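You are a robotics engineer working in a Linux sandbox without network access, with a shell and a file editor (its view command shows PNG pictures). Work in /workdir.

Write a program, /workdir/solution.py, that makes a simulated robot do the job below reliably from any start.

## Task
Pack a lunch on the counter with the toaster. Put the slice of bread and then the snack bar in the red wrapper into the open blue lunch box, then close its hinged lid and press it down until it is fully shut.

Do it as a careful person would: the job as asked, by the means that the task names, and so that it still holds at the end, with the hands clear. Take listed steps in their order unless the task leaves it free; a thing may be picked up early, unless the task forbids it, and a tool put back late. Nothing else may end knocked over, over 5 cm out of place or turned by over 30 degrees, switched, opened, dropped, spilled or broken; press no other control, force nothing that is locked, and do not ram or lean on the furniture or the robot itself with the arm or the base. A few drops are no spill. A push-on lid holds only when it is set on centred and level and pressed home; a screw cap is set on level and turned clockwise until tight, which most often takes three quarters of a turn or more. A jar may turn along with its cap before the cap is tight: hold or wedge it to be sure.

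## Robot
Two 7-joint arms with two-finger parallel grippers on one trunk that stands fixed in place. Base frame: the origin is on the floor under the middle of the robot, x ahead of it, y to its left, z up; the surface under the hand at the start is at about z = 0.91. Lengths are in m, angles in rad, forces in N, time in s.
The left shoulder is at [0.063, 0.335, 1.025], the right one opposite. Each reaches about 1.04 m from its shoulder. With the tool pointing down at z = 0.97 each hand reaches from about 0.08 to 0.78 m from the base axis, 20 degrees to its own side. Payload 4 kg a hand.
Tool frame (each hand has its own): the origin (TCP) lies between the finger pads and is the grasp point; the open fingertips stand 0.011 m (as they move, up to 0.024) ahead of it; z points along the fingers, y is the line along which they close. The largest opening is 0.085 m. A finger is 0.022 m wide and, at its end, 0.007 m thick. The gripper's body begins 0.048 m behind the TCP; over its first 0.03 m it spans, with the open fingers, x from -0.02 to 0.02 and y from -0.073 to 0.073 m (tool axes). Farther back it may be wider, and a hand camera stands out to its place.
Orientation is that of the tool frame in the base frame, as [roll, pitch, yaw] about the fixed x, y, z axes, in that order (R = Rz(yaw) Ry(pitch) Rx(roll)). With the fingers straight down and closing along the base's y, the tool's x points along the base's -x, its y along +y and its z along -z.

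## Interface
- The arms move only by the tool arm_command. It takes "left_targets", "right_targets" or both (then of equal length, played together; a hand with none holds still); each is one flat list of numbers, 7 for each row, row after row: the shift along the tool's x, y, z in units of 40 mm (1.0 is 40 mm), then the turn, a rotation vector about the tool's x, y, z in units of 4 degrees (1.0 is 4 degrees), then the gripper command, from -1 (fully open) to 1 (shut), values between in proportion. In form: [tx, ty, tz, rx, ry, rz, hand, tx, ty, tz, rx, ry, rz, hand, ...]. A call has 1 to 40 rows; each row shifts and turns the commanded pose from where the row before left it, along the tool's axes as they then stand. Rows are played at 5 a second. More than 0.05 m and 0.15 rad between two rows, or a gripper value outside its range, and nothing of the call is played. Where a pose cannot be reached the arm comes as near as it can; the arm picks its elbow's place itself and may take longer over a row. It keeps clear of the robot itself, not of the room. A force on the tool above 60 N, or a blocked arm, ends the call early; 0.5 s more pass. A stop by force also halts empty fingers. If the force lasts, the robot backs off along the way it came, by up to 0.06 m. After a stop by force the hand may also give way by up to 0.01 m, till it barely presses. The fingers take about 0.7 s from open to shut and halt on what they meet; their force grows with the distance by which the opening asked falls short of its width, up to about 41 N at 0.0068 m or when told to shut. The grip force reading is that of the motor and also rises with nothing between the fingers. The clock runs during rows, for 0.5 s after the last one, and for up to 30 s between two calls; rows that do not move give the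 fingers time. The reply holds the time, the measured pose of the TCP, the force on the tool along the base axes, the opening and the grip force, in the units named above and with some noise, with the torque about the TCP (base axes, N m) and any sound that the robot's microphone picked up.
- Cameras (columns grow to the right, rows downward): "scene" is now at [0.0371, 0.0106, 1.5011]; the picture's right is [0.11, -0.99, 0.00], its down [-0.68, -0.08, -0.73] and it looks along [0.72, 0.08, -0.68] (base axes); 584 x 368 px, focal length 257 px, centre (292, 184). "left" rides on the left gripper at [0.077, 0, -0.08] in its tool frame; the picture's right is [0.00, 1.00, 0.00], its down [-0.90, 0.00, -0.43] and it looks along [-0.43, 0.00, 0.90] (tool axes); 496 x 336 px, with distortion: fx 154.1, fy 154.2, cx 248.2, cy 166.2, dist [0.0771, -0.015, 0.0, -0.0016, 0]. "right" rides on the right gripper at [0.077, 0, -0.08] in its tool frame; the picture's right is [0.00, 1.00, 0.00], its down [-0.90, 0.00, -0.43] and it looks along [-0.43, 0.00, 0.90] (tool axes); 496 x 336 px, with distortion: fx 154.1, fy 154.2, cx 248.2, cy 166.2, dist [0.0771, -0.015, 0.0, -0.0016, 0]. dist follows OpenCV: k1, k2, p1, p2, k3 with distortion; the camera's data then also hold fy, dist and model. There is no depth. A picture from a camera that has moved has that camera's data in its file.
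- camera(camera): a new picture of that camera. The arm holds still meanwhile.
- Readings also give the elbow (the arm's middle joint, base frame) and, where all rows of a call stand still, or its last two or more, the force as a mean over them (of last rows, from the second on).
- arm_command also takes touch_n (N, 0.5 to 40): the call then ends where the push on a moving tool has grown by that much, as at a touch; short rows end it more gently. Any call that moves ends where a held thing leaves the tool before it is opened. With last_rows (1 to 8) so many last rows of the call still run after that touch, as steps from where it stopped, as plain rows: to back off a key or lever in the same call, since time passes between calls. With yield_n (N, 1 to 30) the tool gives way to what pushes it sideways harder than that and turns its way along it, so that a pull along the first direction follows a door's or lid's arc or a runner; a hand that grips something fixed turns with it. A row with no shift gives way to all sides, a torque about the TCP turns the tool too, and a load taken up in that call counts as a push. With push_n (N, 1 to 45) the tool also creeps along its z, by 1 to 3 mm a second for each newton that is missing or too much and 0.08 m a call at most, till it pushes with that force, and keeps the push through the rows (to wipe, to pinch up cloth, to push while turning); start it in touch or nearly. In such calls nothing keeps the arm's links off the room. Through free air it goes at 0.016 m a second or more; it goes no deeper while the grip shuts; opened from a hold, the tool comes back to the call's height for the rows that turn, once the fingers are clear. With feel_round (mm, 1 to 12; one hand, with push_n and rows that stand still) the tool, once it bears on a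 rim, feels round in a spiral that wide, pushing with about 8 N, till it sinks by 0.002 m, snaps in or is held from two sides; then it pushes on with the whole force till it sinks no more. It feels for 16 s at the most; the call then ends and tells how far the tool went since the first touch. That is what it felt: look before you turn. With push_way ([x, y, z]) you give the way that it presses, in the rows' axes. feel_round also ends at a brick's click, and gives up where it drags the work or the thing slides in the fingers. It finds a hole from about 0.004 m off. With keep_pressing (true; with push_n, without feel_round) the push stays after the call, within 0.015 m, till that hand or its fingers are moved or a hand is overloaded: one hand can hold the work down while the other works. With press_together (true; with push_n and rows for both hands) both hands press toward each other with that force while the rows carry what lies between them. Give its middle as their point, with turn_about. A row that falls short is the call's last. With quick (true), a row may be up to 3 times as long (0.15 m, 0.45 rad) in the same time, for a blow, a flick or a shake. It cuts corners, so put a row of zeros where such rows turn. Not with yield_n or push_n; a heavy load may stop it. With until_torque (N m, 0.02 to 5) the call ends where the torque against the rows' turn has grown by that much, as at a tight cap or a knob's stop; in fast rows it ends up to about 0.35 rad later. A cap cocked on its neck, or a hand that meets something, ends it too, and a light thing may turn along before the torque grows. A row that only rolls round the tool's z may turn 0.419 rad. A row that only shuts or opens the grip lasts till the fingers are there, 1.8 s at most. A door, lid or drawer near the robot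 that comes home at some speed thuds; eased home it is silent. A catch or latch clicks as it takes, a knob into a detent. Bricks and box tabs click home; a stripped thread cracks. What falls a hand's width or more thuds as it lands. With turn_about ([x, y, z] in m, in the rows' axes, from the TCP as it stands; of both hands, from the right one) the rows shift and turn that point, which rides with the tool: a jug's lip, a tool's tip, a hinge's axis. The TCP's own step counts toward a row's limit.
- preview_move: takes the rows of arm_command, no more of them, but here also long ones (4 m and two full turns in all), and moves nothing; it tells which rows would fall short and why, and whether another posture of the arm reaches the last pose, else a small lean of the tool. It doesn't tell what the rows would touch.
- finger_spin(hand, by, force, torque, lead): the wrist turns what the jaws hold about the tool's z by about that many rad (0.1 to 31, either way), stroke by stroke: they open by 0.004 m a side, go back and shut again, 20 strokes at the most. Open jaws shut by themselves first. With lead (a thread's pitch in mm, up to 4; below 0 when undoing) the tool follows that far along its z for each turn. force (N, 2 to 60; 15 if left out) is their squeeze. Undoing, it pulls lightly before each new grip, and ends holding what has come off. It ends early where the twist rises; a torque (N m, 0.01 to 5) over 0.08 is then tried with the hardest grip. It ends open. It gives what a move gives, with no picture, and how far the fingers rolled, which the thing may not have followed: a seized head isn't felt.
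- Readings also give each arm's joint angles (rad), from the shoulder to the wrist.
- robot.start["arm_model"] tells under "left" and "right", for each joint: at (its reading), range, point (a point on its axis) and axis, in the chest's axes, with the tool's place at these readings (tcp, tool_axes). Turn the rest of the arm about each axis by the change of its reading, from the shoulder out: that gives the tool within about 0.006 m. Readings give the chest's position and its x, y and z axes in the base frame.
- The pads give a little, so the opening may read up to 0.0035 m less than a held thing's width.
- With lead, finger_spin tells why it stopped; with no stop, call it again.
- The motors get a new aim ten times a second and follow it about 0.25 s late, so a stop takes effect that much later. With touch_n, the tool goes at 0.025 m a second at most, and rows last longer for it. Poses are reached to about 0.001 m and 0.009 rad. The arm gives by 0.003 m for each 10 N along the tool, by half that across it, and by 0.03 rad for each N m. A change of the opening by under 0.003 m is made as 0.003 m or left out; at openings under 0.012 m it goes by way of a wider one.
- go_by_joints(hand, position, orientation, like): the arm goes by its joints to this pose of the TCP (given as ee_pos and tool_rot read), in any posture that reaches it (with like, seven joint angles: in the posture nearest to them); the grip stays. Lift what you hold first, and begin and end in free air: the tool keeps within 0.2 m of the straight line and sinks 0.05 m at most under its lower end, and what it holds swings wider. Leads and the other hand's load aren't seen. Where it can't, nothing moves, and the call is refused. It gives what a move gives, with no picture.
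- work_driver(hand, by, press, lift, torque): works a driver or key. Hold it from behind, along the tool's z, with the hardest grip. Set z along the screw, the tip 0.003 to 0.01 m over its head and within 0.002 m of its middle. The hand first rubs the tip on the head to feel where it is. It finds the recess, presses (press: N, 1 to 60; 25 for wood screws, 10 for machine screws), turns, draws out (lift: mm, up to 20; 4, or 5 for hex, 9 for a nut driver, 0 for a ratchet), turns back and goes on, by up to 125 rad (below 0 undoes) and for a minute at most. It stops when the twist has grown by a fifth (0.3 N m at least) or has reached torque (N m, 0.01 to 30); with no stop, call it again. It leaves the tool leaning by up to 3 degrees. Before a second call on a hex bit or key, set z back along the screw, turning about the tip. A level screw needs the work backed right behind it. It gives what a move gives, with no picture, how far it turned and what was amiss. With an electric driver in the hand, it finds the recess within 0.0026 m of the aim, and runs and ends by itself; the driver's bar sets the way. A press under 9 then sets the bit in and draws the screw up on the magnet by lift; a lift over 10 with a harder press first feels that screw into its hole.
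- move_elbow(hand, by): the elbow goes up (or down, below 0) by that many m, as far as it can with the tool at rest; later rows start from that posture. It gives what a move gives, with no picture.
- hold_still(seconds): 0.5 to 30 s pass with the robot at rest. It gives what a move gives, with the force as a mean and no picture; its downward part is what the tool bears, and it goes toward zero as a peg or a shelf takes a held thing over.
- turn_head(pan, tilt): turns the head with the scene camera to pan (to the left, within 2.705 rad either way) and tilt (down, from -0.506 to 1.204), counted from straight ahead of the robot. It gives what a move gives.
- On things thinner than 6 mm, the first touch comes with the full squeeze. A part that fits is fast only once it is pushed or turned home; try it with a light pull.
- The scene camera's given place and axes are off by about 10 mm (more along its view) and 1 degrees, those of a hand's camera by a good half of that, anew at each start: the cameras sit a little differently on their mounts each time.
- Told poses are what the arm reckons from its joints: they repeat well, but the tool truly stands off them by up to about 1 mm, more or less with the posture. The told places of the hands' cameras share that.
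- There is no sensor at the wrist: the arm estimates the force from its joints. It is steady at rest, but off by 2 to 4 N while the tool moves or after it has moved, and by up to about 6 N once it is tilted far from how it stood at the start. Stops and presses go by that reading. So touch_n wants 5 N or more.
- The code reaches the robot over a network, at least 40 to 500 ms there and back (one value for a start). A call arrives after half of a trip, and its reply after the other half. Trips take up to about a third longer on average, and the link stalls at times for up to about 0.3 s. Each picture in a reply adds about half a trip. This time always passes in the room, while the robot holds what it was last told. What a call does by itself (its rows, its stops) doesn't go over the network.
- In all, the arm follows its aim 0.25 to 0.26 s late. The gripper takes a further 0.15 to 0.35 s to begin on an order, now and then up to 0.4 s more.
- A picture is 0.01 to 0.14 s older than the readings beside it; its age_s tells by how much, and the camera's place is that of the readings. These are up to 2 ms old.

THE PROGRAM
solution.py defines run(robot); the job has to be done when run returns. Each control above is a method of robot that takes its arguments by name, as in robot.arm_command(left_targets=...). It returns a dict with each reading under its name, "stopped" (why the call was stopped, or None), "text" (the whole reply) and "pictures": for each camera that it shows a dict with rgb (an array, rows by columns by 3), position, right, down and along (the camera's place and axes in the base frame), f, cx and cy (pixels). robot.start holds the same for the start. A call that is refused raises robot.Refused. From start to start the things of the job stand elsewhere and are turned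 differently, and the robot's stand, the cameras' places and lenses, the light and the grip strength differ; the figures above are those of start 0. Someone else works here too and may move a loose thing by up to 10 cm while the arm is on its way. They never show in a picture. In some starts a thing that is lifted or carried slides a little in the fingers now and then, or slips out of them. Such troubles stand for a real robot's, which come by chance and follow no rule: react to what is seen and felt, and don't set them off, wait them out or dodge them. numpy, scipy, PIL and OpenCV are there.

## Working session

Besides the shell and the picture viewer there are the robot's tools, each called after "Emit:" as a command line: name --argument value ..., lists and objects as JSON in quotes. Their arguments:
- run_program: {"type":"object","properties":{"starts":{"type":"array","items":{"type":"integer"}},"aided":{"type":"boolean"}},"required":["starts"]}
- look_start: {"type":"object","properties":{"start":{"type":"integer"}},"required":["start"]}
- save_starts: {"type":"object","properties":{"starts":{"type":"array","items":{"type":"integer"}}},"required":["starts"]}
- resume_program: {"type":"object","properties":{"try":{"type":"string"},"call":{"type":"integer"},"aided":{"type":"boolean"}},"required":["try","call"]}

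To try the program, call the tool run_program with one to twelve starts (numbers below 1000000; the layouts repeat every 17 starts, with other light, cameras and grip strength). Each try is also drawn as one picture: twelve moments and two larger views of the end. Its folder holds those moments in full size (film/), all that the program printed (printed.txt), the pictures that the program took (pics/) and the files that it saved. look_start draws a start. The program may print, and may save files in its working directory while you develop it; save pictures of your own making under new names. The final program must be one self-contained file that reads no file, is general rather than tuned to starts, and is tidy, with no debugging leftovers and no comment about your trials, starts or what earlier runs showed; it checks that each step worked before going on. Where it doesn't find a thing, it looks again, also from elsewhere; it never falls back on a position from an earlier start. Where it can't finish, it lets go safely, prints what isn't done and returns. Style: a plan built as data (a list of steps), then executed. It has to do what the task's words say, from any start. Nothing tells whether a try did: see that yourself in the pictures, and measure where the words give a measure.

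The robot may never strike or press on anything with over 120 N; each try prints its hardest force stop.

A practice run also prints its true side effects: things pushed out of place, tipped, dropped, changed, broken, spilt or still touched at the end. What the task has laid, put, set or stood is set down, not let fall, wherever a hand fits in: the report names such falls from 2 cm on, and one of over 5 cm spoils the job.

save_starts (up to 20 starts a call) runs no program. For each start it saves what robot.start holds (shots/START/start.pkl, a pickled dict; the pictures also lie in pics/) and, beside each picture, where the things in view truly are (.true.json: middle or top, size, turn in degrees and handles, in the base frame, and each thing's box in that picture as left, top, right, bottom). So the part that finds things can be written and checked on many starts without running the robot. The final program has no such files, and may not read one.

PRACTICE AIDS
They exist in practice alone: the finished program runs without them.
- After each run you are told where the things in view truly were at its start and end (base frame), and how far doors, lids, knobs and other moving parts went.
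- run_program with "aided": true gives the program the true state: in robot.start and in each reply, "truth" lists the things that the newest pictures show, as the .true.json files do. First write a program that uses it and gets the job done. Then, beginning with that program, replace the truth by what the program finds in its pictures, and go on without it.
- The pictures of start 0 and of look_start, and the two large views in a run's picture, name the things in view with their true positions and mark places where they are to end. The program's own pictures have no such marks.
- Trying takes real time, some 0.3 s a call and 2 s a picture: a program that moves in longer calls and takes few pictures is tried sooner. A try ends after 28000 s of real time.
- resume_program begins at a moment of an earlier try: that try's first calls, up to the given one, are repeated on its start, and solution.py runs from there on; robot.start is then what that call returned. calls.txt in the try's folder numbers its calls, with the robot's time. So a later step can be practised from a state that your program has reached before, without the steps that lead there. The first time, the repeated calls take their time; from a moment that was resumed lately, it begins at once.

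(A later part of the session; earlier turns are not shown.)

```bash
cd /workdir; cat src/h_moves.py src/i_eyes.py
```

```text
# ---------------------------------------------------------------- the ways of doing each thing

AZIMUTHS = np.arange(0, 360, 30) * DEG
ROLLS = np.array([0, 90, -90, 180]) * DEG
HAND_CAMERA = np.array([0.077, 0.0, -0.08])
OVERHANG = 0.037                # of the slice beyond the counter's edge, when it is taken
SLICE_GRIP, BAR_GRIP = 0.010, 0.031
UNDER = ("counter", "hob")


def attitudes(pitches):
    """(cost, tool axes) for tools pitched down at these angles; the first angle is the best."""
    for pitch, azimuth in product(pitches, AZIMUTHS):
        for roll in ROLLS[:1] if pitch == 90 else ROLLS:
            yield abs(pitch - pitches[0]) / 100, pointing(azimuth, pitch * DEG, roll)


def carried(pose, points, radius):
    """Balls round points, in the axes of the tool that carries them."""
    return np.column_stack([(points - pose.place) @ pose.axes, np.full(len(points), radius)])


def lookouts(room, points, distance, avoid=()):
    """Poses from which a hand camera looks down on the points, away from camera places already used."""
    middle, solids = points.mean(0), [s for s in room.solids() if s.name in ("lid", "toaster")]
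    for cost, axes in attitudes((75, 60, 45)):
        pose = Pose(middle, axes, OPEN).backed(distance)
        eye = pose.place + axes @ HAND_CAMERA
        rays = points + np.linspace(0.1, 1, 20)[:, None, None] * (eye - points)
        hidden = (clearance(rays, 0, solids).min(0) < 0).mean()
        cost += 4 * hidden + 3 * (1 - unit(eye - middle)[2])
        if all(np.linalg.norm(eye - place) > 0.08 for place in avoid):
            yield from (Motion(hand, pose, [], cost) for hand in HANDS)


def drags(bread, goal, depth):
    """Ways to slide the slice to a spot with two fingertips on top of it."""
    height = bread.place[2] + BREAD_SIZE[2]
    turn = wrap(goal.yaw - bread.yaw)
    cover = np.array(list(product(np.linspace(-0.043, 0.043, 4), np.linspace(-0.039, 0.039, 4), [0.0])))
    along = goal.local(bread.place)
    for end_yaw, via in product((0, np.pi), (None, (along[0], 0, 0), (0, along[1], 0))):
        def tips(place, part):
            axes = pointing(goal.yaw + end_yaw - turn * (1 - part), np.pi / 2)
            return by_tips(np.array([*place[:2], height - depth]), axes, 0.045)

        first, last = tips(bread.place, 0), tips(goal.place, 1)
        middle = tips(bread.place + (goal.place - bread.place) / 3, 0) if via is None else tips(goal.at(via), 0)
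        load = carried(first, bread.at(cover), 0.014)
        touches = UNDER + ("bread",) + ("box",) * bool(bread.place[2] > TOP)
        legs = [Leg("lower", [first.shifted(0.008 * UP)], 0.015, touches),
                Leg("touch", [first], 0.003, touches),
                Leg("drag", [middle, last], 0.006, touches, load),
                Leg("rise", [last.shifted(0.01 * UP), last.shifted(0.08 * UP)], 0.015, touches)]
        yield from (Motion(hand, first.shifted(0.07 * UP), legs, 0.3 * (via is not None)) for hand in HANDS)


def edgewise(bread, corner):
    """The middle of the slice's end that faces the robot, and the azimuth from there into the slice."""
    azimuth = corner.yaw + wrap(bread.yaw - corner.yaw, np.pi)
    return bread.place - heading(azimuth) * BREAD_SIZE[0] / 2, azimuth


class SliceGrip(NamedTuple):
    """The slice held by its faces: the hand is rolled to one side, skewed about the pads' normal and set aside."""
    roll: float
    skew: float
    aside: float
    DEPTH, SPAN = 0.026, BREAD_SIZE[0] - 0.004

    def pose(self, far, azimuth, slope, pitch, width):
        """The hand when the slice rises at a slope from its far edge; the pads are at a pitch."""
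        square = pointing(azimuth, pitch * DEG, self.roll)
        near = far - self.SPAN * pointing(azimuth, slope * DEG)[:, 2]
        tip = near + self.DEPTH * square[:, 2] + self.aside * heading(azimuth + np.pi / 2)
        return by_lower_tip(tip, square @ spin((0, 1, 0), self.skew), width)

    def spot(self, pose):
        """Where the slice will lie when it is let go from a pose."""
        ahead = pose.axes @ spin((0, 1, 0), -self.skew)[:, 2]
        return Spot(np.append(pose.place[:2] + 0.01 * ahead[:2], FLOOR), np.arctan2(ahead[1], ahead[0]))

    def load(self):
        """Balls round the slice as it hangs from the fingers."""
        points = product([-0.012], (-0.034, 0, 0.034), np.linspace(0.02, self.SPAN - 0.016, 3))
        return carried(self.pose(np.zeros(3), 0, 75, 50, SLICE_GRIP), np.array(list(points)), 0.021)


def lays(grip, box, floor):
    """(cost, legs) for ways to carry the slice to the box and lay it down along its floor."""
    for end, steeper in product((0, np.pi), (0, 8)):
        azimuth = box.yaw + end
        far = box.place + 0.078 * heading(azimuth) + (floor - TOP) * UP

        def at(slope, pitch, width):
            return grip.pose(far, azimuth, slope, pitch + steeper, width)

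        over, flat = at(70, 45, SLICE_GRIP).shifted(0.068 * UP), at(17, 65, 0.045)
        drawn = flat.shifted(-0.024 * heading(azimuth))
        yield steeper / 12, [
            Leg("carry", [over], 0.02, ("bread",), grip.load(), roams=True),
            Leg("lower", [at(slope, 55, SLICE_GRIP) for slope in range(70, 40, -5)], 0.008, UNDER),
            Leg("open", [at(45, 55, width) for width in np.linspace(0.016, 0.045, 6)], 0.02, UNDER),
            Leg("flatten", [at(45 - 2.8 * i, 55 + i, 0.045) for i in range(1, 11)], 0.02, UNDER),
            Leg("draw", [drawn], 0.004, UNDER),
            Leg("leave", [drawn.backed(0.07)], 0.015, UNDER)]


def scoops(room, bread):
    """Ways to take the overhanging slice, each with a way on into the box."""
    near, azimuth = edgewise(bread, room.corner)
    far = near + SliceGrip.SPAN * heading(azimuth)
    normal, _, ahead = pointing(azimuth, 45 * DEG).T
    touches = UNDER + ("bread",)
    for roll, skew, aside in product((-90 * DEG, 90 * DEG), np.arange(-21, 22, 7) * DEG, (0, 0.012, -0.012)):
        grip = SliceGrip(roll, skew, aside)

        def at(slope, width):
            return grip.pose(far, azimuth, slope, 45, width)

        under = at(0, 0.065).shifted(-0.008 * normal)
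        clear = at(35, SLICE_GRIP).shifted(0.05 * UP + 0.04 * heading(azimuth))
        legs = [Leg("enter", [under], 0.01, ("bread",)),
                Leg("lift", [at(slope, 0.065) for slope in np.linspace(3, 35, 12)], 0.02, ("bread",)),
                Leg("close", [at(35, w) for w in (*np.linspace(0.059, 0.018, 8), *[SLICE_GRIP] * 4)], 0.02, touches),
                Leg("clear", [clear], 0.01, touches)]
        for (cost, onward), hand in product(lays(grip, room.box, FLOOR), HANDS):
            yield Motion(hand, under.shifted(-0.05 * ahead), legs + onward, cost + 2 * abs(skew) + 50 * abs(aside), grip)


class BarGrip(NamedTuple):
    """The bar held by its sides: the middle of its foot and its axes, in the tool's axes."""
    place: np.ndarray
    axes: np.ndarray

    def pose(self, spot, width=BAR_GRIP):
        axes = spot.axes @ self.axes.T
        return Pose(spot.place - axes @ self.place, axes, width)

    def spot(self, pose):
        along = pose.axes @ self.axes[:, 0]
        return Spot(pose.place + pose.axes @ self.place, np.arctan2(along[1], along[0]))

    def load(self):
        points = np.array([(x, 0, 0.0105) for x in np.linspace(-0.046, 0.046, 5)])
        return np.column_stack([self.place + points @ self.axes.T, np.full(5, 0.019)])


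def set_downs(grip, goals):
    """(cost, legs) for ways to carry the bar to one of the goals, given as (cost, spot)."""
    for (cost, goal), end in product(goals, (0, np.pi)):
        down = grip.pose(Spot(goal.place, goal.yaw + end))
        opened, touches = down._replace(width=0.05), UNDER + ("bread", "bar")
        over = down.shifted((TOP + 0.07 - goal.place[2]) * UP)
        yield cost, [Leg("carry", [over], 0.02, ("bar",), grip.load(), roams=True),
                     Leg("lower", [down.shifted(0.012 * UP)], 0.01, touches, grip.load()),
                     Leg("set", [down], 0.003, touches),
                     Leg("open", [down._replace(width=0.038)] * 3 + [opened] * 2, 0.02, touches),
                     Leg("leave", [opened.shifted(0.035 * UP), opened.shifted(0.035 * UP).backed(0.04)], 0.015, touches)]


def bar_picks(room, goals):
    """Ways to take the bar, each with a way on to one of the goals."""
    bar, touches = room.bar, UNDER + ("bar",) + ("bread",) * bool(room.bar.place[2] > TOP)
    for pitch, end, roll, along in product((90, 75, 60, 48), (0, np.pi), (0, np.pi), (0, 0.02, -0.02)):
        if pitch == 90 and roll:
            continue
        axes, slant = pointing(bar.yaw + end, pitch * DEG, roll), np.cos(pitch * DEG)
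        tips = bar.at((along, 0, 0.0035 + 0.011 * slant)) + 0.008 * slant * heading(bar.yaw + end)
        shut = by_tips(tips, axes, BAR_SIZE[1])._replace(width=BAR_GRIP)
        around, lifted = shut._replace(width=0.054), shut.shifted(0.035 * UP)
        grip = BarGrip((bar.place - shut.place) @ axes, axes.T @ bar.axes)
        legs = [Leg("lower onto", [around.shifted(0.025 * UP)], 0.015, touches),
                Leg("straddle", [around], 0.005, touches),
                Leg("close", [shut._replace(width=0.04)] * 2 + [shut] * 4, 0.02, touches),
                Leg("lift", [lifted], 0.008, touches)]
        start = around.shifted(0.04 * UP).backed(0.04)
        for (cost, onward), hand in product(set_downs(grip, goals), HANDS):
            yield Motion(hand, start, legs + onward, cost + (90 - pitch) / 100 + 25 * abs(along), grip)


def lid_pushes(room):
    """Ways to push the lid over with the shut fingertips from behind, at its middle or at its near end."""
    angles = np.linspace(room.lid, max(room.lid - 60 * DEG, 12 * DEG), 5)
    rooms = [replace(room, lid=angle - 8 * DEG).solids() for angle in angles]
    inward = lid_frame(room.box, room.lid)[1][:, 1]
    for azimuth, pitch, roll, aside, spare in product(
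            (15, 0, -15, -45, -90, -135, -165, 180, 165), (45, 25, 60), ROLLS[:3], (0, 0.085), (0.035, 0.022)):
        axes = pointing(room.box.yaw + azimuth * DEG, pitch * DEG, roll)

        def behind(angle, gap):
            hinge, lid = lid_frame(room.box, angle)
            return by_tips(hinge + lid @ (-aside * np.cos(azimuth * DEG), -0.115, LID_DEPTH + gap), axes, SHUT)

        near, last = behind(room.lid, spare), behind(angles[-1], 0.01)
        legs = [Leg("enter", [near], 0.012)]
        legs += [Leg("push", [behind(angle, 0.01)], 0.007, ("lid",), None, solids)
                 for angle, solids in zip(angles, rooms)]
        legs.append(Leg("leave", [last.shifted(0.03 * UP).backed(0.04)], 0.02, ("lid",), None, rooms[-1]))
        start = near.backed(0.05) if aside else near.shifted(-0.05 * inward)
        yield from (Motion(hand, start, legs, 3 * aside + abs(pitch - 45) / 100) for hand in HANDS)


def lid_presses(room):
    """Ways to set the shut fingertips on the lid, near its catch."""
    hinge, lid = lid_frame(room.box, room.lid)
    for cost, axes in attitudes((90, 78, 66, 55)):
        near = by_tips(hinge + lid @ (0, -0.12, LID_DEPTH + 0.014), axes, SHUT)
        legs = [Leg("lower", [near], 0.01, ("lid",)), Leg("press", [near.shifted(-0.02 * UP)], 0.01, ("lid",))]
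        yield from (Motion(hand, near.backed(0.08), legs, 2 * cost) for hand in HANDS)



# ---------------------------------------------------------------- looking

SURVEY = (("right", (0.45, -0.22), 70, -90), ("right", (0.40, -0.10), 75, 0), ("scene", None, None, None),
          ("left", (0.47, 0.05), 70, 90), ("left", (0.40, 0.0), 75, 0), ("left", (0.47, -0.05), 70, -90))
AHEAD = np.array([0.55, -0.1])
SURE = {"box": 0.8, "bread": 0.72, "bar": 0.75}     # overlaps from which a fit is believed
LID_ANGLES = (3 * DEG, 105 * DEG, 35 * DEG)
OUTLINES = {"box": rounded(0.09, 0.055, 0.01, 0.02), "bread": rounded(0.05, 0.045, 0.01, 0.013),
            "bar": rounded(0.06, 0.017, 0.005, 0.02)}


class Eyes:
    """Takes pictures and keeps the room up to date with them."""

    def __init__(self, robot, body, room):
        self.robot, self.body, self.room = robot, body, room
        self.mounts = None
        self.first_shots = [self.shot(camera, picture) for camera, picture in robot.start["pictures"].items()]

    def shot(self, camera, picture=None):
        body, screens = self.body, []
        for hand in HANDS:
            screens += hand_screens(body.pose(hand), hand != camera)
            if hand != camera:
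                screens += link_screens(body.arms[hand].forward(body.posture(hand)[None])[2][0])
        if self.room.held:
            pose, balls = body.pose(body.carrying.hand), body.carrying.grip.load()
            screens.append(pose.place + cubes(balls[:, :3], balls[:, 3:].repeat(3, 1)).reshape(-1, 3) @ pose.axes.T)
        shot = Shot(camera, picture or self.robot.camera(camera=camera)["pictures"][camera], screens)
        return shot.settle(self.mounts[camera]) if self.mounts else shot

    def survey(self):
        """Look over the counter from high up, calibrate the cameras on it, and find what stands there."""
        body, room, shots = self.body, self.room, []
        for camera, place, pitch, roll in SURVEY:
            if camera == "scene":
                body.park("right")
            else:
                pose = Pose(np.array([*place, TOP + 0.27]), pointing(0, pitch * DEG, roll * DEG), OPEN)
                body.reach(body.insist([Motion(camera, pose, [])], "look over the counter"))
            shots.append(self.shot(camera))
        every = self.first_shots + shots
        mounts, agreeing, total = calibrate(every, AHEAD)
        if agreeing < max(150, 0.5 * total):
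            raise Setback("the pictures do not agree on the counter")
        for shot in every:
            shot.settle(mounts[shot.camera])
        corner = find_corner(every, AHEAD)
        toaster = find_toaster(every, corner)
        if toaster.overlap < 0.25:
            raise Setback("the toaster was not seen")
        self.mounts, room.corner, room.toaster = mounts, corner, toaster.spot
        self.update("box", shots)
        for name in ("bread", "bar", "fruit"):
            self.update(name, shots)

    def match(self, name, shots, lids):
        room = self.room
        if name == "box":
            near = room.box and find_box(shots, room.corner, room.box, lids)
            if near and near.overlap >= SURE[name]:
                return near
            return max(near or Match(), find_box(shots, room.corner, None, lids), key=lambda match: match.overlap)
        find, inner_rise = (find_bread, FLOOR - TOP) if name == "bread" else (find_bar, FLOOR - TOP + BREAD_SIZE[2])
        matches = []
        for shot in shots:
            match = find(shot, room.corner)
            if match.spot and replace(room, **{name: match.spot}).in_box(name):
                match = find(shot, room.corner, inner_rise)
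            matches.append(match)
        return max(matches, key=lambda match: match.overlap * min(match.in_view, 0.9))

    def update(self, name, shots, exact=True, lids=None):
        """Look for a thing in shots and tell whether it was seen; unless exact, only a clear move is noted."""
        room, known = self.room, getattr(self.room, name)
        if name == "fruit":
            places = [spot.place for spot in (find_fruit(shot, room.corner) for shot in shots) if spot]
            match = Match(Spot(np.median(places, 0), 0.0), 1, 1) if places else Match()
        else:
            match = self.match(name, shots, lids or [room.lid])
        if match.spot is None or match.in_view < 0.3:
            return False
        stays = known is not None and not match.spot.differs(known, 0.02 if name == "fruit" else 0.01, 7 * DEG, np.pi)
        if match.overlap < SURE.get(name, 1) or match.in_view < (0.45 if exact else 0.7):
            return stays and not exact and match.overlap > 0.6
        if exact or not stays:
            room.put(name, match.spot)
        if lids:
            room.lid = float(np.clip(match.lid, 0, 110 * DEG))
        return True

    def glance(self, hand, name, exact=True):
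        """Look from where the hand is; tell whether the named thing was seen, and note what else has moved."""
        shots, room = [self.shot(hand), self.shot("scene")], self.room
        for other in ("box", "bread", "bar", "fruit"):
            if other not in (name, room.held) and (other == "box" or not room.in_box(other)):
                self.update(other, shots, exact=False)
        return self.update(name, shots if name == "box" else shots[:1], exact)

    def sees_slice_held(self, hand):
        """Whether the slice lies on the counter no more."""
        match = find_bread(self.shot(hand), self.room.corner)
        return match.overlap < 0.8 or match.in_view < 0.5

    def views(self, points, distance, count):
        """Shots of some points, each from another place."""
        used = []
        for _ in range(count):
            motion = self.body.choose(lookouts(self.room, points, distance, used))
            if motion:
                self.body.reach(motion)
                shot = self.shot(motion.hand)
                used.append(shot.place)
                yield shot

    def inspect(self, name, lids=None):
        """Go and look closely at where a thing should be; if it is nowhere near, forget its place."""
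        for shot in self.views(getattr(self.room, name).at(OUTLINES[name]), 0.2 if name == "box" else 0.14, 3):
            if self.room.in_box(name) and name != "box":
                self.update("box", [shot])
            if self.update(name, [shot] + [self.shot("scene")] * (name == "box"), lids=lids):
                return
        setattr(self.room, name, None)
        raise Setback(f"the {name} is not where it was expected")

    def search(self, name):
        """Look for a thing all over the counter, first with the arms out of the way, then from each side."""
        lids = LID_ANGLES if name == "box" else None
        for hand in HANDS:
            self.body.park(hand)
        shots = [self.shot("scene")]
        for x, y in ((0.15, -0.15), (0.15, -0.45), (0.35, -0.15), (0.15, 0.1), (0.3, -0.3)):
            if self.update(name, shots, lids=lids):
                break
            shots = list(self.views(self.room.corner.at(OUTLINES["box"] + (x, y, 0)), 0.27, 1)) or shots
        else:
            if not self.update(name, shots, lids=lids):
                raise Setback(f"the {name} was not found")
        self.inspect(name, lids)
```

```bash
cd /workdir; cat src/j_job.py; cat my/dbg.py my/vs.py my/ed.py my/t6.py my/build.sh
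```

```text
# ---------------------------------------------------------------- the job

PRESSES = (14, 26, 42)          # N, tried in turn until the catch takes


class Job:
    """The actions of the plan, and the tests that tell which of them is due."""

    def __init__(self, robot):
        self.room = Room()
        self.body = Body(robot, self.room)
        self.eyes = Eyes(robot, self.body, self.room)
        self.awkward = False        # the slice overhangs, but cannot be taken where it lies
        self.depth = 0.0025         # how far the fingertips sink into the slice to drag it
        self.shut = self.finished = False

    # -- tests

    def knows(self, name):
        return getattr(self.room, name) is not None or self.room.held == name

    def has(self, name):
        return self.room.held == name or self.room.in_box(name)

    def bread_fits_edge(self):
        near, azimuth = edgewise(self.room.bread, self.room.corner)
        return (abs(-self.room.corner.local(near)[0] - OVERHANG) < 0.008
                and abs(azimuth - self.room.corner.yaw) < 20 * DEG)

    def bread_is_ready(self):
        return self.has("bread") or self.bread_fits_edge() and not self.awkward

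    def lies_within(self, name):
        """Whether a thing lies in the box with all its corners inside the walls."""
        return self.room.in_box(name) and (
            np.abs(self.room.box.local(getattr(self.room, name).at(OUTLINES[name]))[:, :2]) < (0.1, 0.064)).all()

    # -- shared parts

    def approach(self, name, ways, purpose, tied=None, fits=lambda: True):
        """Go to where a motion begins and look again there; return the motion once nothing has moved."""
        body, room, inspected = self.body, self.room, None
        for _ in range(5):
            planned, motion = replace(room), body.insist(ways(), purpose)
            body.reach(motion)
            seen = self.eyes.glance(motion.hand, name, exact=name != "box")
            old, new = getattr(planned, name), getattr(room, name)
            if not seen and (inspected is None or inspected.differs(new, 0.01, 8 * DEG)):
                self.eyes.inspect(name)
                inspected = getattr(room, name)
            elif not fits():
                raise Setback(f"the {name} does not lie as it should")
            elif not room.changed_since(planned):
                return motion.moved(old, Spot(new.place, old.yaw + wrap(new.yaw - old.yaw, np.pi)), tied)
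        raise Setback(f"the {name} does not stay where it is")

    def make_sure(self, hand, name):
        """A last look before the fingers close in."""
        planned = replace(self.room)
        self.eyes.update(name, [self.eyes.shot(hand)], exact=False)
        if self.room.changed_since(planned):
            raise Setback(f"the {name} was moved")

    def onward(self, ways):
        """The best of some ways to go on with what is held, from where the hand is."""
        hand, grip = self.body.carrying.hand, self.body.carrying.grip
        return self.body.choose((Motion(hand, self.body.pose(hand), legs, cost, grip) for cost, legs in ways(grip)),
                                from_here=True)

    def deliver(self, ways):
        """Carry what is held over the box, wherever that is by then, and set it down there."""
        body, room, arrived = self.body, self.room, False
        for _ in range(8):
            planned, hand = replace(room), body.carrying.hand
            self.eyes.glance(hand, "box", exact=False)
            if room.changed_since(planned) or not body.carrying.legs:
                motion, arrived = self.onward(ways), False
                if motion is None:
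                    self.put_back()
                    raise Setback("the box cannot be reached with this grip")
                body.carrying = motion
            if arrived:
                return self.set_down(body.carrying)
            body.follow(hand, *body.carrying.part("carry"))
            arrived = True
        raise Setback("the box does not stay where it is")

    def set_down(self, motion):
        body, room, hand = self.body, self.room, motion.hand
        body.follow(hand, *motion.part("lower"))
        for leg in motion.part("set"):
            body.send(hand, interpolate(body.pose(hand), leg.goals, leg.step), touch_n=6)
        name, room.held = room.held, None
        room.put(name, motion.grip.spot(body.pose(hand)))
        body.follow(hand, *motion.part("open", "flatten", "draw", "leave"))

    def put_back(self):
        """Set what is held down on a free part of the counter."""
        room = self.room
        others = [solid for solid in room.solids() if solid.name not in UNDER]
        places = [room.corner.at((x, y, 0)) for x, y in product((0.1, 0.17), np.arange(-0.08, -0.5, -0.06))]
        spots = [Spot(place, yaw * DEG) for place in places for yaw in (0, 45, 90, 135)
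                 if clearance(place[None] + 0.01 * UP, 0.08, others)[0] > 0]
        if room.held == "bar":
            motion = self.onward(lambda grip: set_downs(grip, [(0, spot) for spot in spots]))
        else:
            motion = self.onward(lambda grip: (way for spot in spots for way in lays(grip, spot, TOP)))
        if motion:
            self.body.follow(motion.hand, *motion.part("carry"))
            self.set_down(motion)

    # -- the bread

    def edge_spots(self):
        """(cost, spot) for places at the counter's edge to slide the slice to, the nearest first."""
        corner, bread = self.room.corner, self.room.bread
        spots = [(2 * abs(slant), Spot(corner.at((BREAD_SIZE[0] / 2 * np.cos(slant) - OVERHANG, y, 0)),
                                       corner.yaw + slant + end))
                 for y, slant, end in product(np.arange(-0.065, -0.52, -0.035), (0, 0.2, -0.2), (0, np.pi))]
        return sorted(((cost + 3 * np.linalg.norm(spot.place - bread.place) + 0.5 * abs(wrap(spot.yaw - bread.yaw)),
                        spot) for cost, spot in spots if abs(wrap(spot.yaw - bread.yaw)) < 110 * DEG),
                      key=lambda option: option[0])

    def drags_to_edge(self):
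        """Drags to the spot that is best both to slide the slice to and to take it from."""
        body, room, options = self.body, self.room, []
        for cost, spot in self.edge_spots():
            if any(not spot.differs(other, 0.05, 1) for _, other in options):
                continue
            drag = body.choose(drags(room.bread, spot, self.depth), patience=3)
            scoop = drag and body.choose(scoops(room, spot), patience=3, room=replace(room, bread=spot))
            if scoop:
                options.append((cost + drag.cost + scoop.cost, spot))
            if len(options) == 3:
                break
        return drags(room.bread, min(options, key=lambda option: option[0])[1], self.depth) if options else []

    def drag_bread(self, ways, purpose):
        motion = self.approach("bread", ways, purpose, ("lower", "touch"))
        body, before = self.body, self.room.bread
        body.follow(motion.hand, *motion.part("lower"))
        self.make_sure(motion.hand, "bread")
        body.follow(motion.hand, *motion.part("touch"), touch_n=8)
        self.room.bread = Spot(np.append(motion.part("drag")[0].goals[-1].place[:2], before.place[2]), before.yaw)
        body.follow(motion.hand, *motion.part("drag", "rise"))
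        goal = self.room.bread
        if not self.eyes.glance(motion.hand, "bread"):
            self.eyes.inspect("bread")
        if self.room.bread.differs(goal, 0.012, np.pi):
            self.depth = min(self.depth + 0.001, 0.0045)

    def slide_bread(self):
        self.drag_bread(self.drags_to_edge, "slide the bread to the edge")
        self.awkward = False

    def take_bread(self):
        body, room = self.body, self.room
        self.awkward = True
        motion = self.approach("bread", lambda: scoops(room, room.bread), "take the bread",
                               ("enter", "lift", "close", "clear"), self.bread_fits_edge)
        self.awkward = False
        body.follow(motion.hand, *motion.part("enter", "lift", "close"))
        body.carrying, room.held = motion, "bread"
        body.follow(motion.hand, *motion.part("clear"))
        if not self.eyes.sees_slice_held(motion.hand):
            room.held = room.bread = None
            raise Setback("the bread is not in the fingers")

    def lay_bread(self):
        self.deliver(lambda grip: lays(grip, self.room.box, FLOOR))
        self.eyes.inspect("bread")

    def ease_bread(self):
        def ways():
            box, bread = self.room.box, self.room.bread
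            goal = Spot(box.place, bread.yaw - wrap(bread.yaw - box.yaw, np.pi / 2))
            return drags(bread, goal, self.depth)

        self.drag_bread(ways, "ease the bread flat")

    # -- the bar

    def bar_goals(self):
        box = self.room.box
        x = np.clip(box.local(self.room.bread.place)[0], -0.02, 0.02)
        return [(10 * abs(y) + abs(turn), Spot(box.at((x, y, FLOOR - TOP + BREAD_SIZE[2] + 0.002)), box.yaw + turn))
                for y, turn in product((-0.008, -0.022), (0, 0.25, -0.25))]

    def take_bar(self):
        motion = self.approach("bar", lambda: bar_picks(self.room, self.bar_goals()), "take the bar",
                               ("lower onto", "straddle", "close", "lift"))
        body, hand = self.body, motion.hand
        body.follow(hand, *motion.part("lower onto"))
        self.make_sure(hand, "bar")
        body.follow(hand, *motion.part("straddle"), touch_n=10)
        body.follow(hand, *motion.part("close"))
        if not BAR_GRIP + 0.001 < body.reading[hand + "_width"] < BAR_SIZE[1] + 0.004:
            body.jaws(hand, 0.054)
            raise Setback("the fingers did not close on the bar")
        body.carrying, self.room.held = motion, "bar"
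        body.follow(hand, *motion.part("lift"))

    def set_bar(self):
        self.deliver(lambda grip: set_downs(grip, self.bar_goals()))
        self.eyes.inspect("bar")

    # -- the lid

    def fold_lid(self):
        motion = self.approach("box", lambda: lid_pushes(self.room), "push the lid over")
        self.body.clicks = 0
        self.body.follow(motion.hand, *motion.part("enter", "push"))
        self.room.lid = LID_ANGLES[0]
        self.body.follow(motion.hand, *motion.part("leave"))
        self.eyes.inspect("box", LID_ANGLES)

    def press_lid(self):
        motion = self.approach("box", lambda: lid_presses(self.room), "press the lid")
        body, hand = self.body, motion.hand
        body.follow(hand, *motion.part("lower"))
        for force in PRESSES:
            pose = body.pose(hand)
            reply = body.send(hand, [pose] * 15, push_n=force, push_way=(-UP @ pose.axes).tolist())
            self.shut = body.clicks > 0
            if self.shut or reply["stopped"]:
                break
        body.back_off(hand)

    def stand_clear(self):
        for hand in HANDS:
            self.body.park(hand)
        self.eyes.update("box", [self.eyes.shot("scene")], lids=LID_ANGLES)
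        self.shut = self.finished = self.room.lid < 15 * DEG

    # -- when things go wrong

    def recover(self):
        """Get the hands back into free air; a way planned for what is held no longer counts."""
        if self.room.held:
            self.body.carrying = replace(self.body.carrying, legs=[])
        for hand in HANDS:
            with suppress(Setback):
                self.body.back_off(hand)

    def give_up(self):
        with suppress(Setback):
            if self.room.held:
                self.put_back()
            if not self.room.held:
                for hand in HANDS:
                    self.body.park(hand)


class Step(NamedTuple):
    what: str
    act: Callable
    done: Callable
    tries: int = 4


PLAN = [
    Step("look over the counter", lambda job: job.eyes.survey(), lambda job: job.knows("corner"), 2),
    Step("find the lunch box", lambda job: job.eyes.search("box"), lambda job: job.knows("box")),
    Step("find the bread", lambda job: job.eyes.search("bread"), lambda job: job.knows("bread")),
    Step("find the snack bar", lambda job: job.eyes.search("bar"), lambda job: job.knows("bar")),
    Step("slide the bread to the counter's edge", Job.slide_bread, Job.bread_is_ready, 10),
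    Step("take the bread", Job.take_bread, lambda job: job.has("bread"), 6),
    Step("lay the bread in the box", Job.lay_bread, lambda job: job.room.in_box("bread"), 6),
    Step("ease the bread flat", Job.ease_bread, lambda job: job.lies_within("bread")),
    Step("take the snack bar", Job.take_bar, lambda job: job.room.held == "bar" or job.lies_within("bar"), 6),
    Step("set the snack bar in the box", Job.set_bar, lambda job: job.lies_within("bar"), 6),
    Step("fold the lid down", Job.fold_lid, lambda job: job.room.lid < 15 * DEG),
    Step("press the lid shut", Job.press_lid, lambda job: job.shut, 3),
    Step("take the hands away", Job.stand_clear, lambda job: job.finished),
]


def run(robot):
    job, tries = Job(robot), Counter()
    while step := next((step for step in PLAN if not step.done(job)), None):
        if tries[step] == step.tries:
            job.give_up()
            print("Not done:", "; ".join(later.what for later in PLAN[PLAN.index(step):]))
            return
        tries[step] += 1
        try:
            step.act(job)
        except Setback as setback:
            print(f"Setback at '{step.what}': {setback}")
            job.recover()
    print("Done: the bread and the snack bar are in the lunch box, and its lid is shut.")


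# ---- development only
import pickle as _pk, time as _tm
_LOG=[]; _T={}; _OUT=[]
_NAMES={'box':'lunch box','bread':'slice of bread','bar':'snack bar','fruit':'lime'}
def _say(*a): _OUT.append(' '.join(str(x) for x in a))
class _Proxy:
    def __init__(s,r): s.r=r; s.start=r.start; s.Refused=r.Refused; s.clock=0; s.n=0; s.note(r.start)
    def note(s,rep):
        s.clock=rep.get('clock',s.clock)
        for t in rep.get('truth') or []:
            o=_T.get(t['name']); _T[t['name']]=t
    def __getattr__(s,k):
        def f(**kw):
            s.n+=1; rep=getattr(s.r,k)(**kw); s.note(rep)
            heard=[l for l in rep['text'].split('\n') if 'heard' in l]
            if rep.get('stopped') or heard: _say(f'  #{s.n} t{s.clock:.0f} {k} stop={rep.get("stopped")} {heard}')
            if 'push_n' in kw or 'touch_n' in kw:
                h='left' if 'left_targets' in kw else 'right'
                _say(f'  #{s.n}',{a:b for a,b in kw.items() if a.endswith('_n')},np.round(rep[h+'_ee_pos'],4),np.round(rep[h+'_wrist_force'],1))
            return rep
        return f
def _wrap(cls,name,after):
    old=getattr(cls,name)
    def new(self,*a,**k):
        t=_tm.process_time(); r=old(self,*a,**k); after(self,r,_tm.process_time()-t,*a,**k); return r
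    setattr(cls,name,new)
def _shot(e,r,dt,*a,**k):
    r.n=e.robot.n; _LOG.append(dict(shot={k:v for k,v in r.__dict__.items()},truth=dict(_T),room={k:(tuple(v) if isinstance(v,Spot) else v) for k,v in e.room.__dict__.items()},poses={h:tuple(e.body.pose(h)) for h in HANDS}))
def _err(name,sp):
    t=_T.get(_NAMES[name])
    if not t or sp is None: return np.round(sp.place,3) if sp else ''
    d=(sp.place-t['centre'])[:2]*1000
    return f"err({d[0]:.0f},{d[1]:.0f}"+(f",{wrap(sp.yaw-t['yaw']*DEG,np.pi)/DEG:.0f}d" if 'yaw' in t and name!='fruit' else f' yaw{sp.yaw/DEG:.0f}')+')'
def _match(e,m,dt,name,shots,lids):
    _say(f'    see {name} {[getattr(s,"n",0) for s in shots][-2:]} o{m.overlap:.2f} v{m.in_view:.2f} {_err(name,m.spot)}'+(f' lid{m.lid/DEG:.0f}' if len(lids)>1 and m.lid is not None else ''),f'{dt:.0f}s' if dt>3 else '')
def _insist(b,m,dt,ms,purpose,**k):
    z=m.start.axes[:,2]
    if 'look' not in purpose: _say(f'  plan {purpose}: {m.hand[0]} c{m.cost:.1f} az{np.arctan2(z[1],z[0])/DEG:.0f} p{-np.arcsin(z[2])/DEG:.0f}',np.round(m.start.place,3),np.round(m.grip,2) if isinstance(m.grip,SliceGrip) else '',f'{dt:.0f}s')
_wrap(Eyes,'shot',_shot); _wrap(Eyes,'match',_match); _wrap(Body,'insist',_insist)
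_run=run
def _act(step):
    def act(job):
        _say(f'#{job.eyes.robot.n} t{job.eyes.robot.clock:.0f} {step.what}')
        try: step.act(job)
        except Setback as e: _say('  SETBACK',e); raise
        finally:
            _say('   truth',*[f"{k}{_T[v]['centre']}{_T[v].get('yaw','')}/{_T[v].get('tilt',_T[v].get('top_z'))}".replace(' ','') for k,v in _NAMES.items() if v in _T and k!='fruit'],'lid',_T.get('lunch box lid',{}).get('now'))
    return step._replace(act=act)
PLAN[:]=[_act(s) for s in PLAN]
def run(robot):
    try: _run(_Proxy(robot))
    finally:
        open('trace.txt','w').write('\n'.join(_OUT)+'\n'); _pk.dump(_LOG,open('shots.pkl','wb'))
_wrap(Body,'back_off',lambda b,r,dt,h:None)
_osend=Body.send
def _send(b,h,poses,**o):
    r=_osend(b,h,poses,**o)
    if 'push_n' in o: _say('    lowest',round(b.lowest(h),4),'axes z',np.round(b.pose(h).axes[2],2))
    if len(poses)==6 and poses[-1].width==BAR_GRIP: _say('    width',r[h+'_width'],r[h+'_grasp_force'])
    return r
Body.send=_send
from dv import *
def load(run):
    f=sorted(glob.glob(f'/workdir/runs/{run}*/shots.pkl'))[-1]; L=pickle.load(open(f,'rb')); S={}
    for e in L:
        s=Shot.__new__(Shot); s.__dict__.update(e['shot']); s.truth=e['truth']; s.poses={h:Pose(*p) for h,p in e['poses'].items()}
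        s.room=Room(**{k:(Spot(*v) if isinstance(v,tuple) else v) for k,v in e['room'].items()}); S[s.n if s.n else s.camera]=s
    return S
def draw(s,shapes=True):
    im=s.rgb.copy(); r=s.room
    if hasattr(s,'clear'): cv2.drawContours(im,cv2.findContours(1-s.clear,cv2.RETR_LIST,cv2.CHAIN_APPROX_SIMPLE)[0],-1,(255,255,0),1)
    parts=[]
    if shapes and hasattr(s,'clear'):
        if r.box: parts+=box_shape(r.box,r.lid)
        if r.bread and r.held!='bread': parts+=[r.bread.at(c) for c in CRUMB]
        if r.bar and r.held!='bar': parts+=[r.bar.at(BAR)]
        for p in parts: cv2.drawContours(im,outlines(s.silhouette([p])),-1,(0,255,0),1)
    cv2.putText(im,str(s.n),(4,16),0,0.6,(255,0,255),2)
    return im
if __name__=='__main__':
    S=load(sys.argv[1]); show([draw(S[int(n)]) for n in sys.argv[2:]],3)
def sub(f,a,b):
    f='/workdir/src/'+f; s=open(f).read(); assert s.count(a)==1,(f,a,s.count(a)); open(f,'w').write(s.replace(a,b))
def between(f,a,b,new):
    f='/workdir/src/'+f; s=open(f).read(); i=s.index(a); j=s.index(b,i) if b else len(s); open(f,'w').write(s[:i]+new+s[j:])
from dv import *
from tr import truth,start
YAW={0:-13,3:0,7:146,8:-171,9:-24,11:82}
class FR:
    def __init__(s,st): s.start=st
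def setup(s):
    T=truth(s); d=tcorner(T)
    c=np.array(T['slice of bread']['corners']); e=c[0]-c[1]
    room=Room(corner=Spot(np.array([0.328,0.16,TOP])+d,0),toaster=Spot(np.array([0.712,-0.25,TOP])+d,0),fruit=tspot(T,'lime'),bar=tspot(T,'snack bar'),box=tspot(T,'lunch box'),bread=Spot(tbread(T).place,YAW.get(s,np.arctan2(e[1],e[0])/DEG)*DEG))
    st=dict(start(s)); B=Body(FR(st),room); st['right_joint angles']=Arm.PARKED
    return room,B
def desc(m,B):
    if m is None: return 'NONE'
    z=m.start.axes[:,2]
    return f"{m.hand[0]} c{m.cost:.2f} az{np.arctan2(z[1],z[0])/DEG:.0f} p{-np.arcsin(z[2])/DEG:.0f}"+(f" sk{m.grip.skew/DEG:.0f} r{m.grip.roll/DEG:.0f} a{m.grip.aside*1000:.0f} P{-np.arcsin(m.part('lower')[0].goals[0].axes[2,2])/DEG:.0f}" if isinstance(m.grip,SliceGrip) else '')+(f" n{len(m.part('carry')[0].goals)}" if m.part('carry') else '')
if __name__=='__main__':
  for s in map(int,sys.argv[1:]) if len(sys.argv)>1 else range(17):
    room,B=setup(s); out=[]; t=time.time()
    for y in (-0.07,-0.12):
        g=Spot(room.corner.at((0.0565-OVERHANG,y,0)),room.bread.yaw-wrap(room.bread.yaw,np.pi))
        out.append('drag '+desc(B.choose(drags(room.bread,g,0.0025)),B)); b0=room.bread; room.bread=g
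        out.append('scoop '+desc(B.choose(scoops(room,g)),B)); room.bread=b0
    t1=time.time()-t; room.bread=None
    goals=[(abs(y)*10+abs(a),Spot(room.box.at((0,y,0.017)),room.box.yaw+a)) for y in (-0.01,-0.025) for a in (0,0.25,-0.25)]
    out.append('bar '+desc(B.choose(bar_picks(room,goals)),B)); t2=time.time()-t; room.bar=None
    out.append('look '+desc(B.choose(lookouts(room,room.box.at(rounded(0.09,0.055,0.01,0.016)),0.17)),B))
    out.append('lid '+desc(B.choose(lid_pushes(room)),B)); room.lid=0.045
    out.append('press '+desc(B.choose(lid_presses(room)),B))
    print(s,' | '.join(out),f'{t1:.0f} {t2:.0f} {time.time()-t:.0f}s',flush=True)
#!/bin/sh
cd /workdir; cat src/[a-y]_*.py > solution.py; [ "$1" = dev ] && cat my/dbg.py >> solution.py; python3 -c "exec(open('solution.py').read())" && python3 -m pyflakes solution.py 2>/dev/null; wc -l solution.py
```

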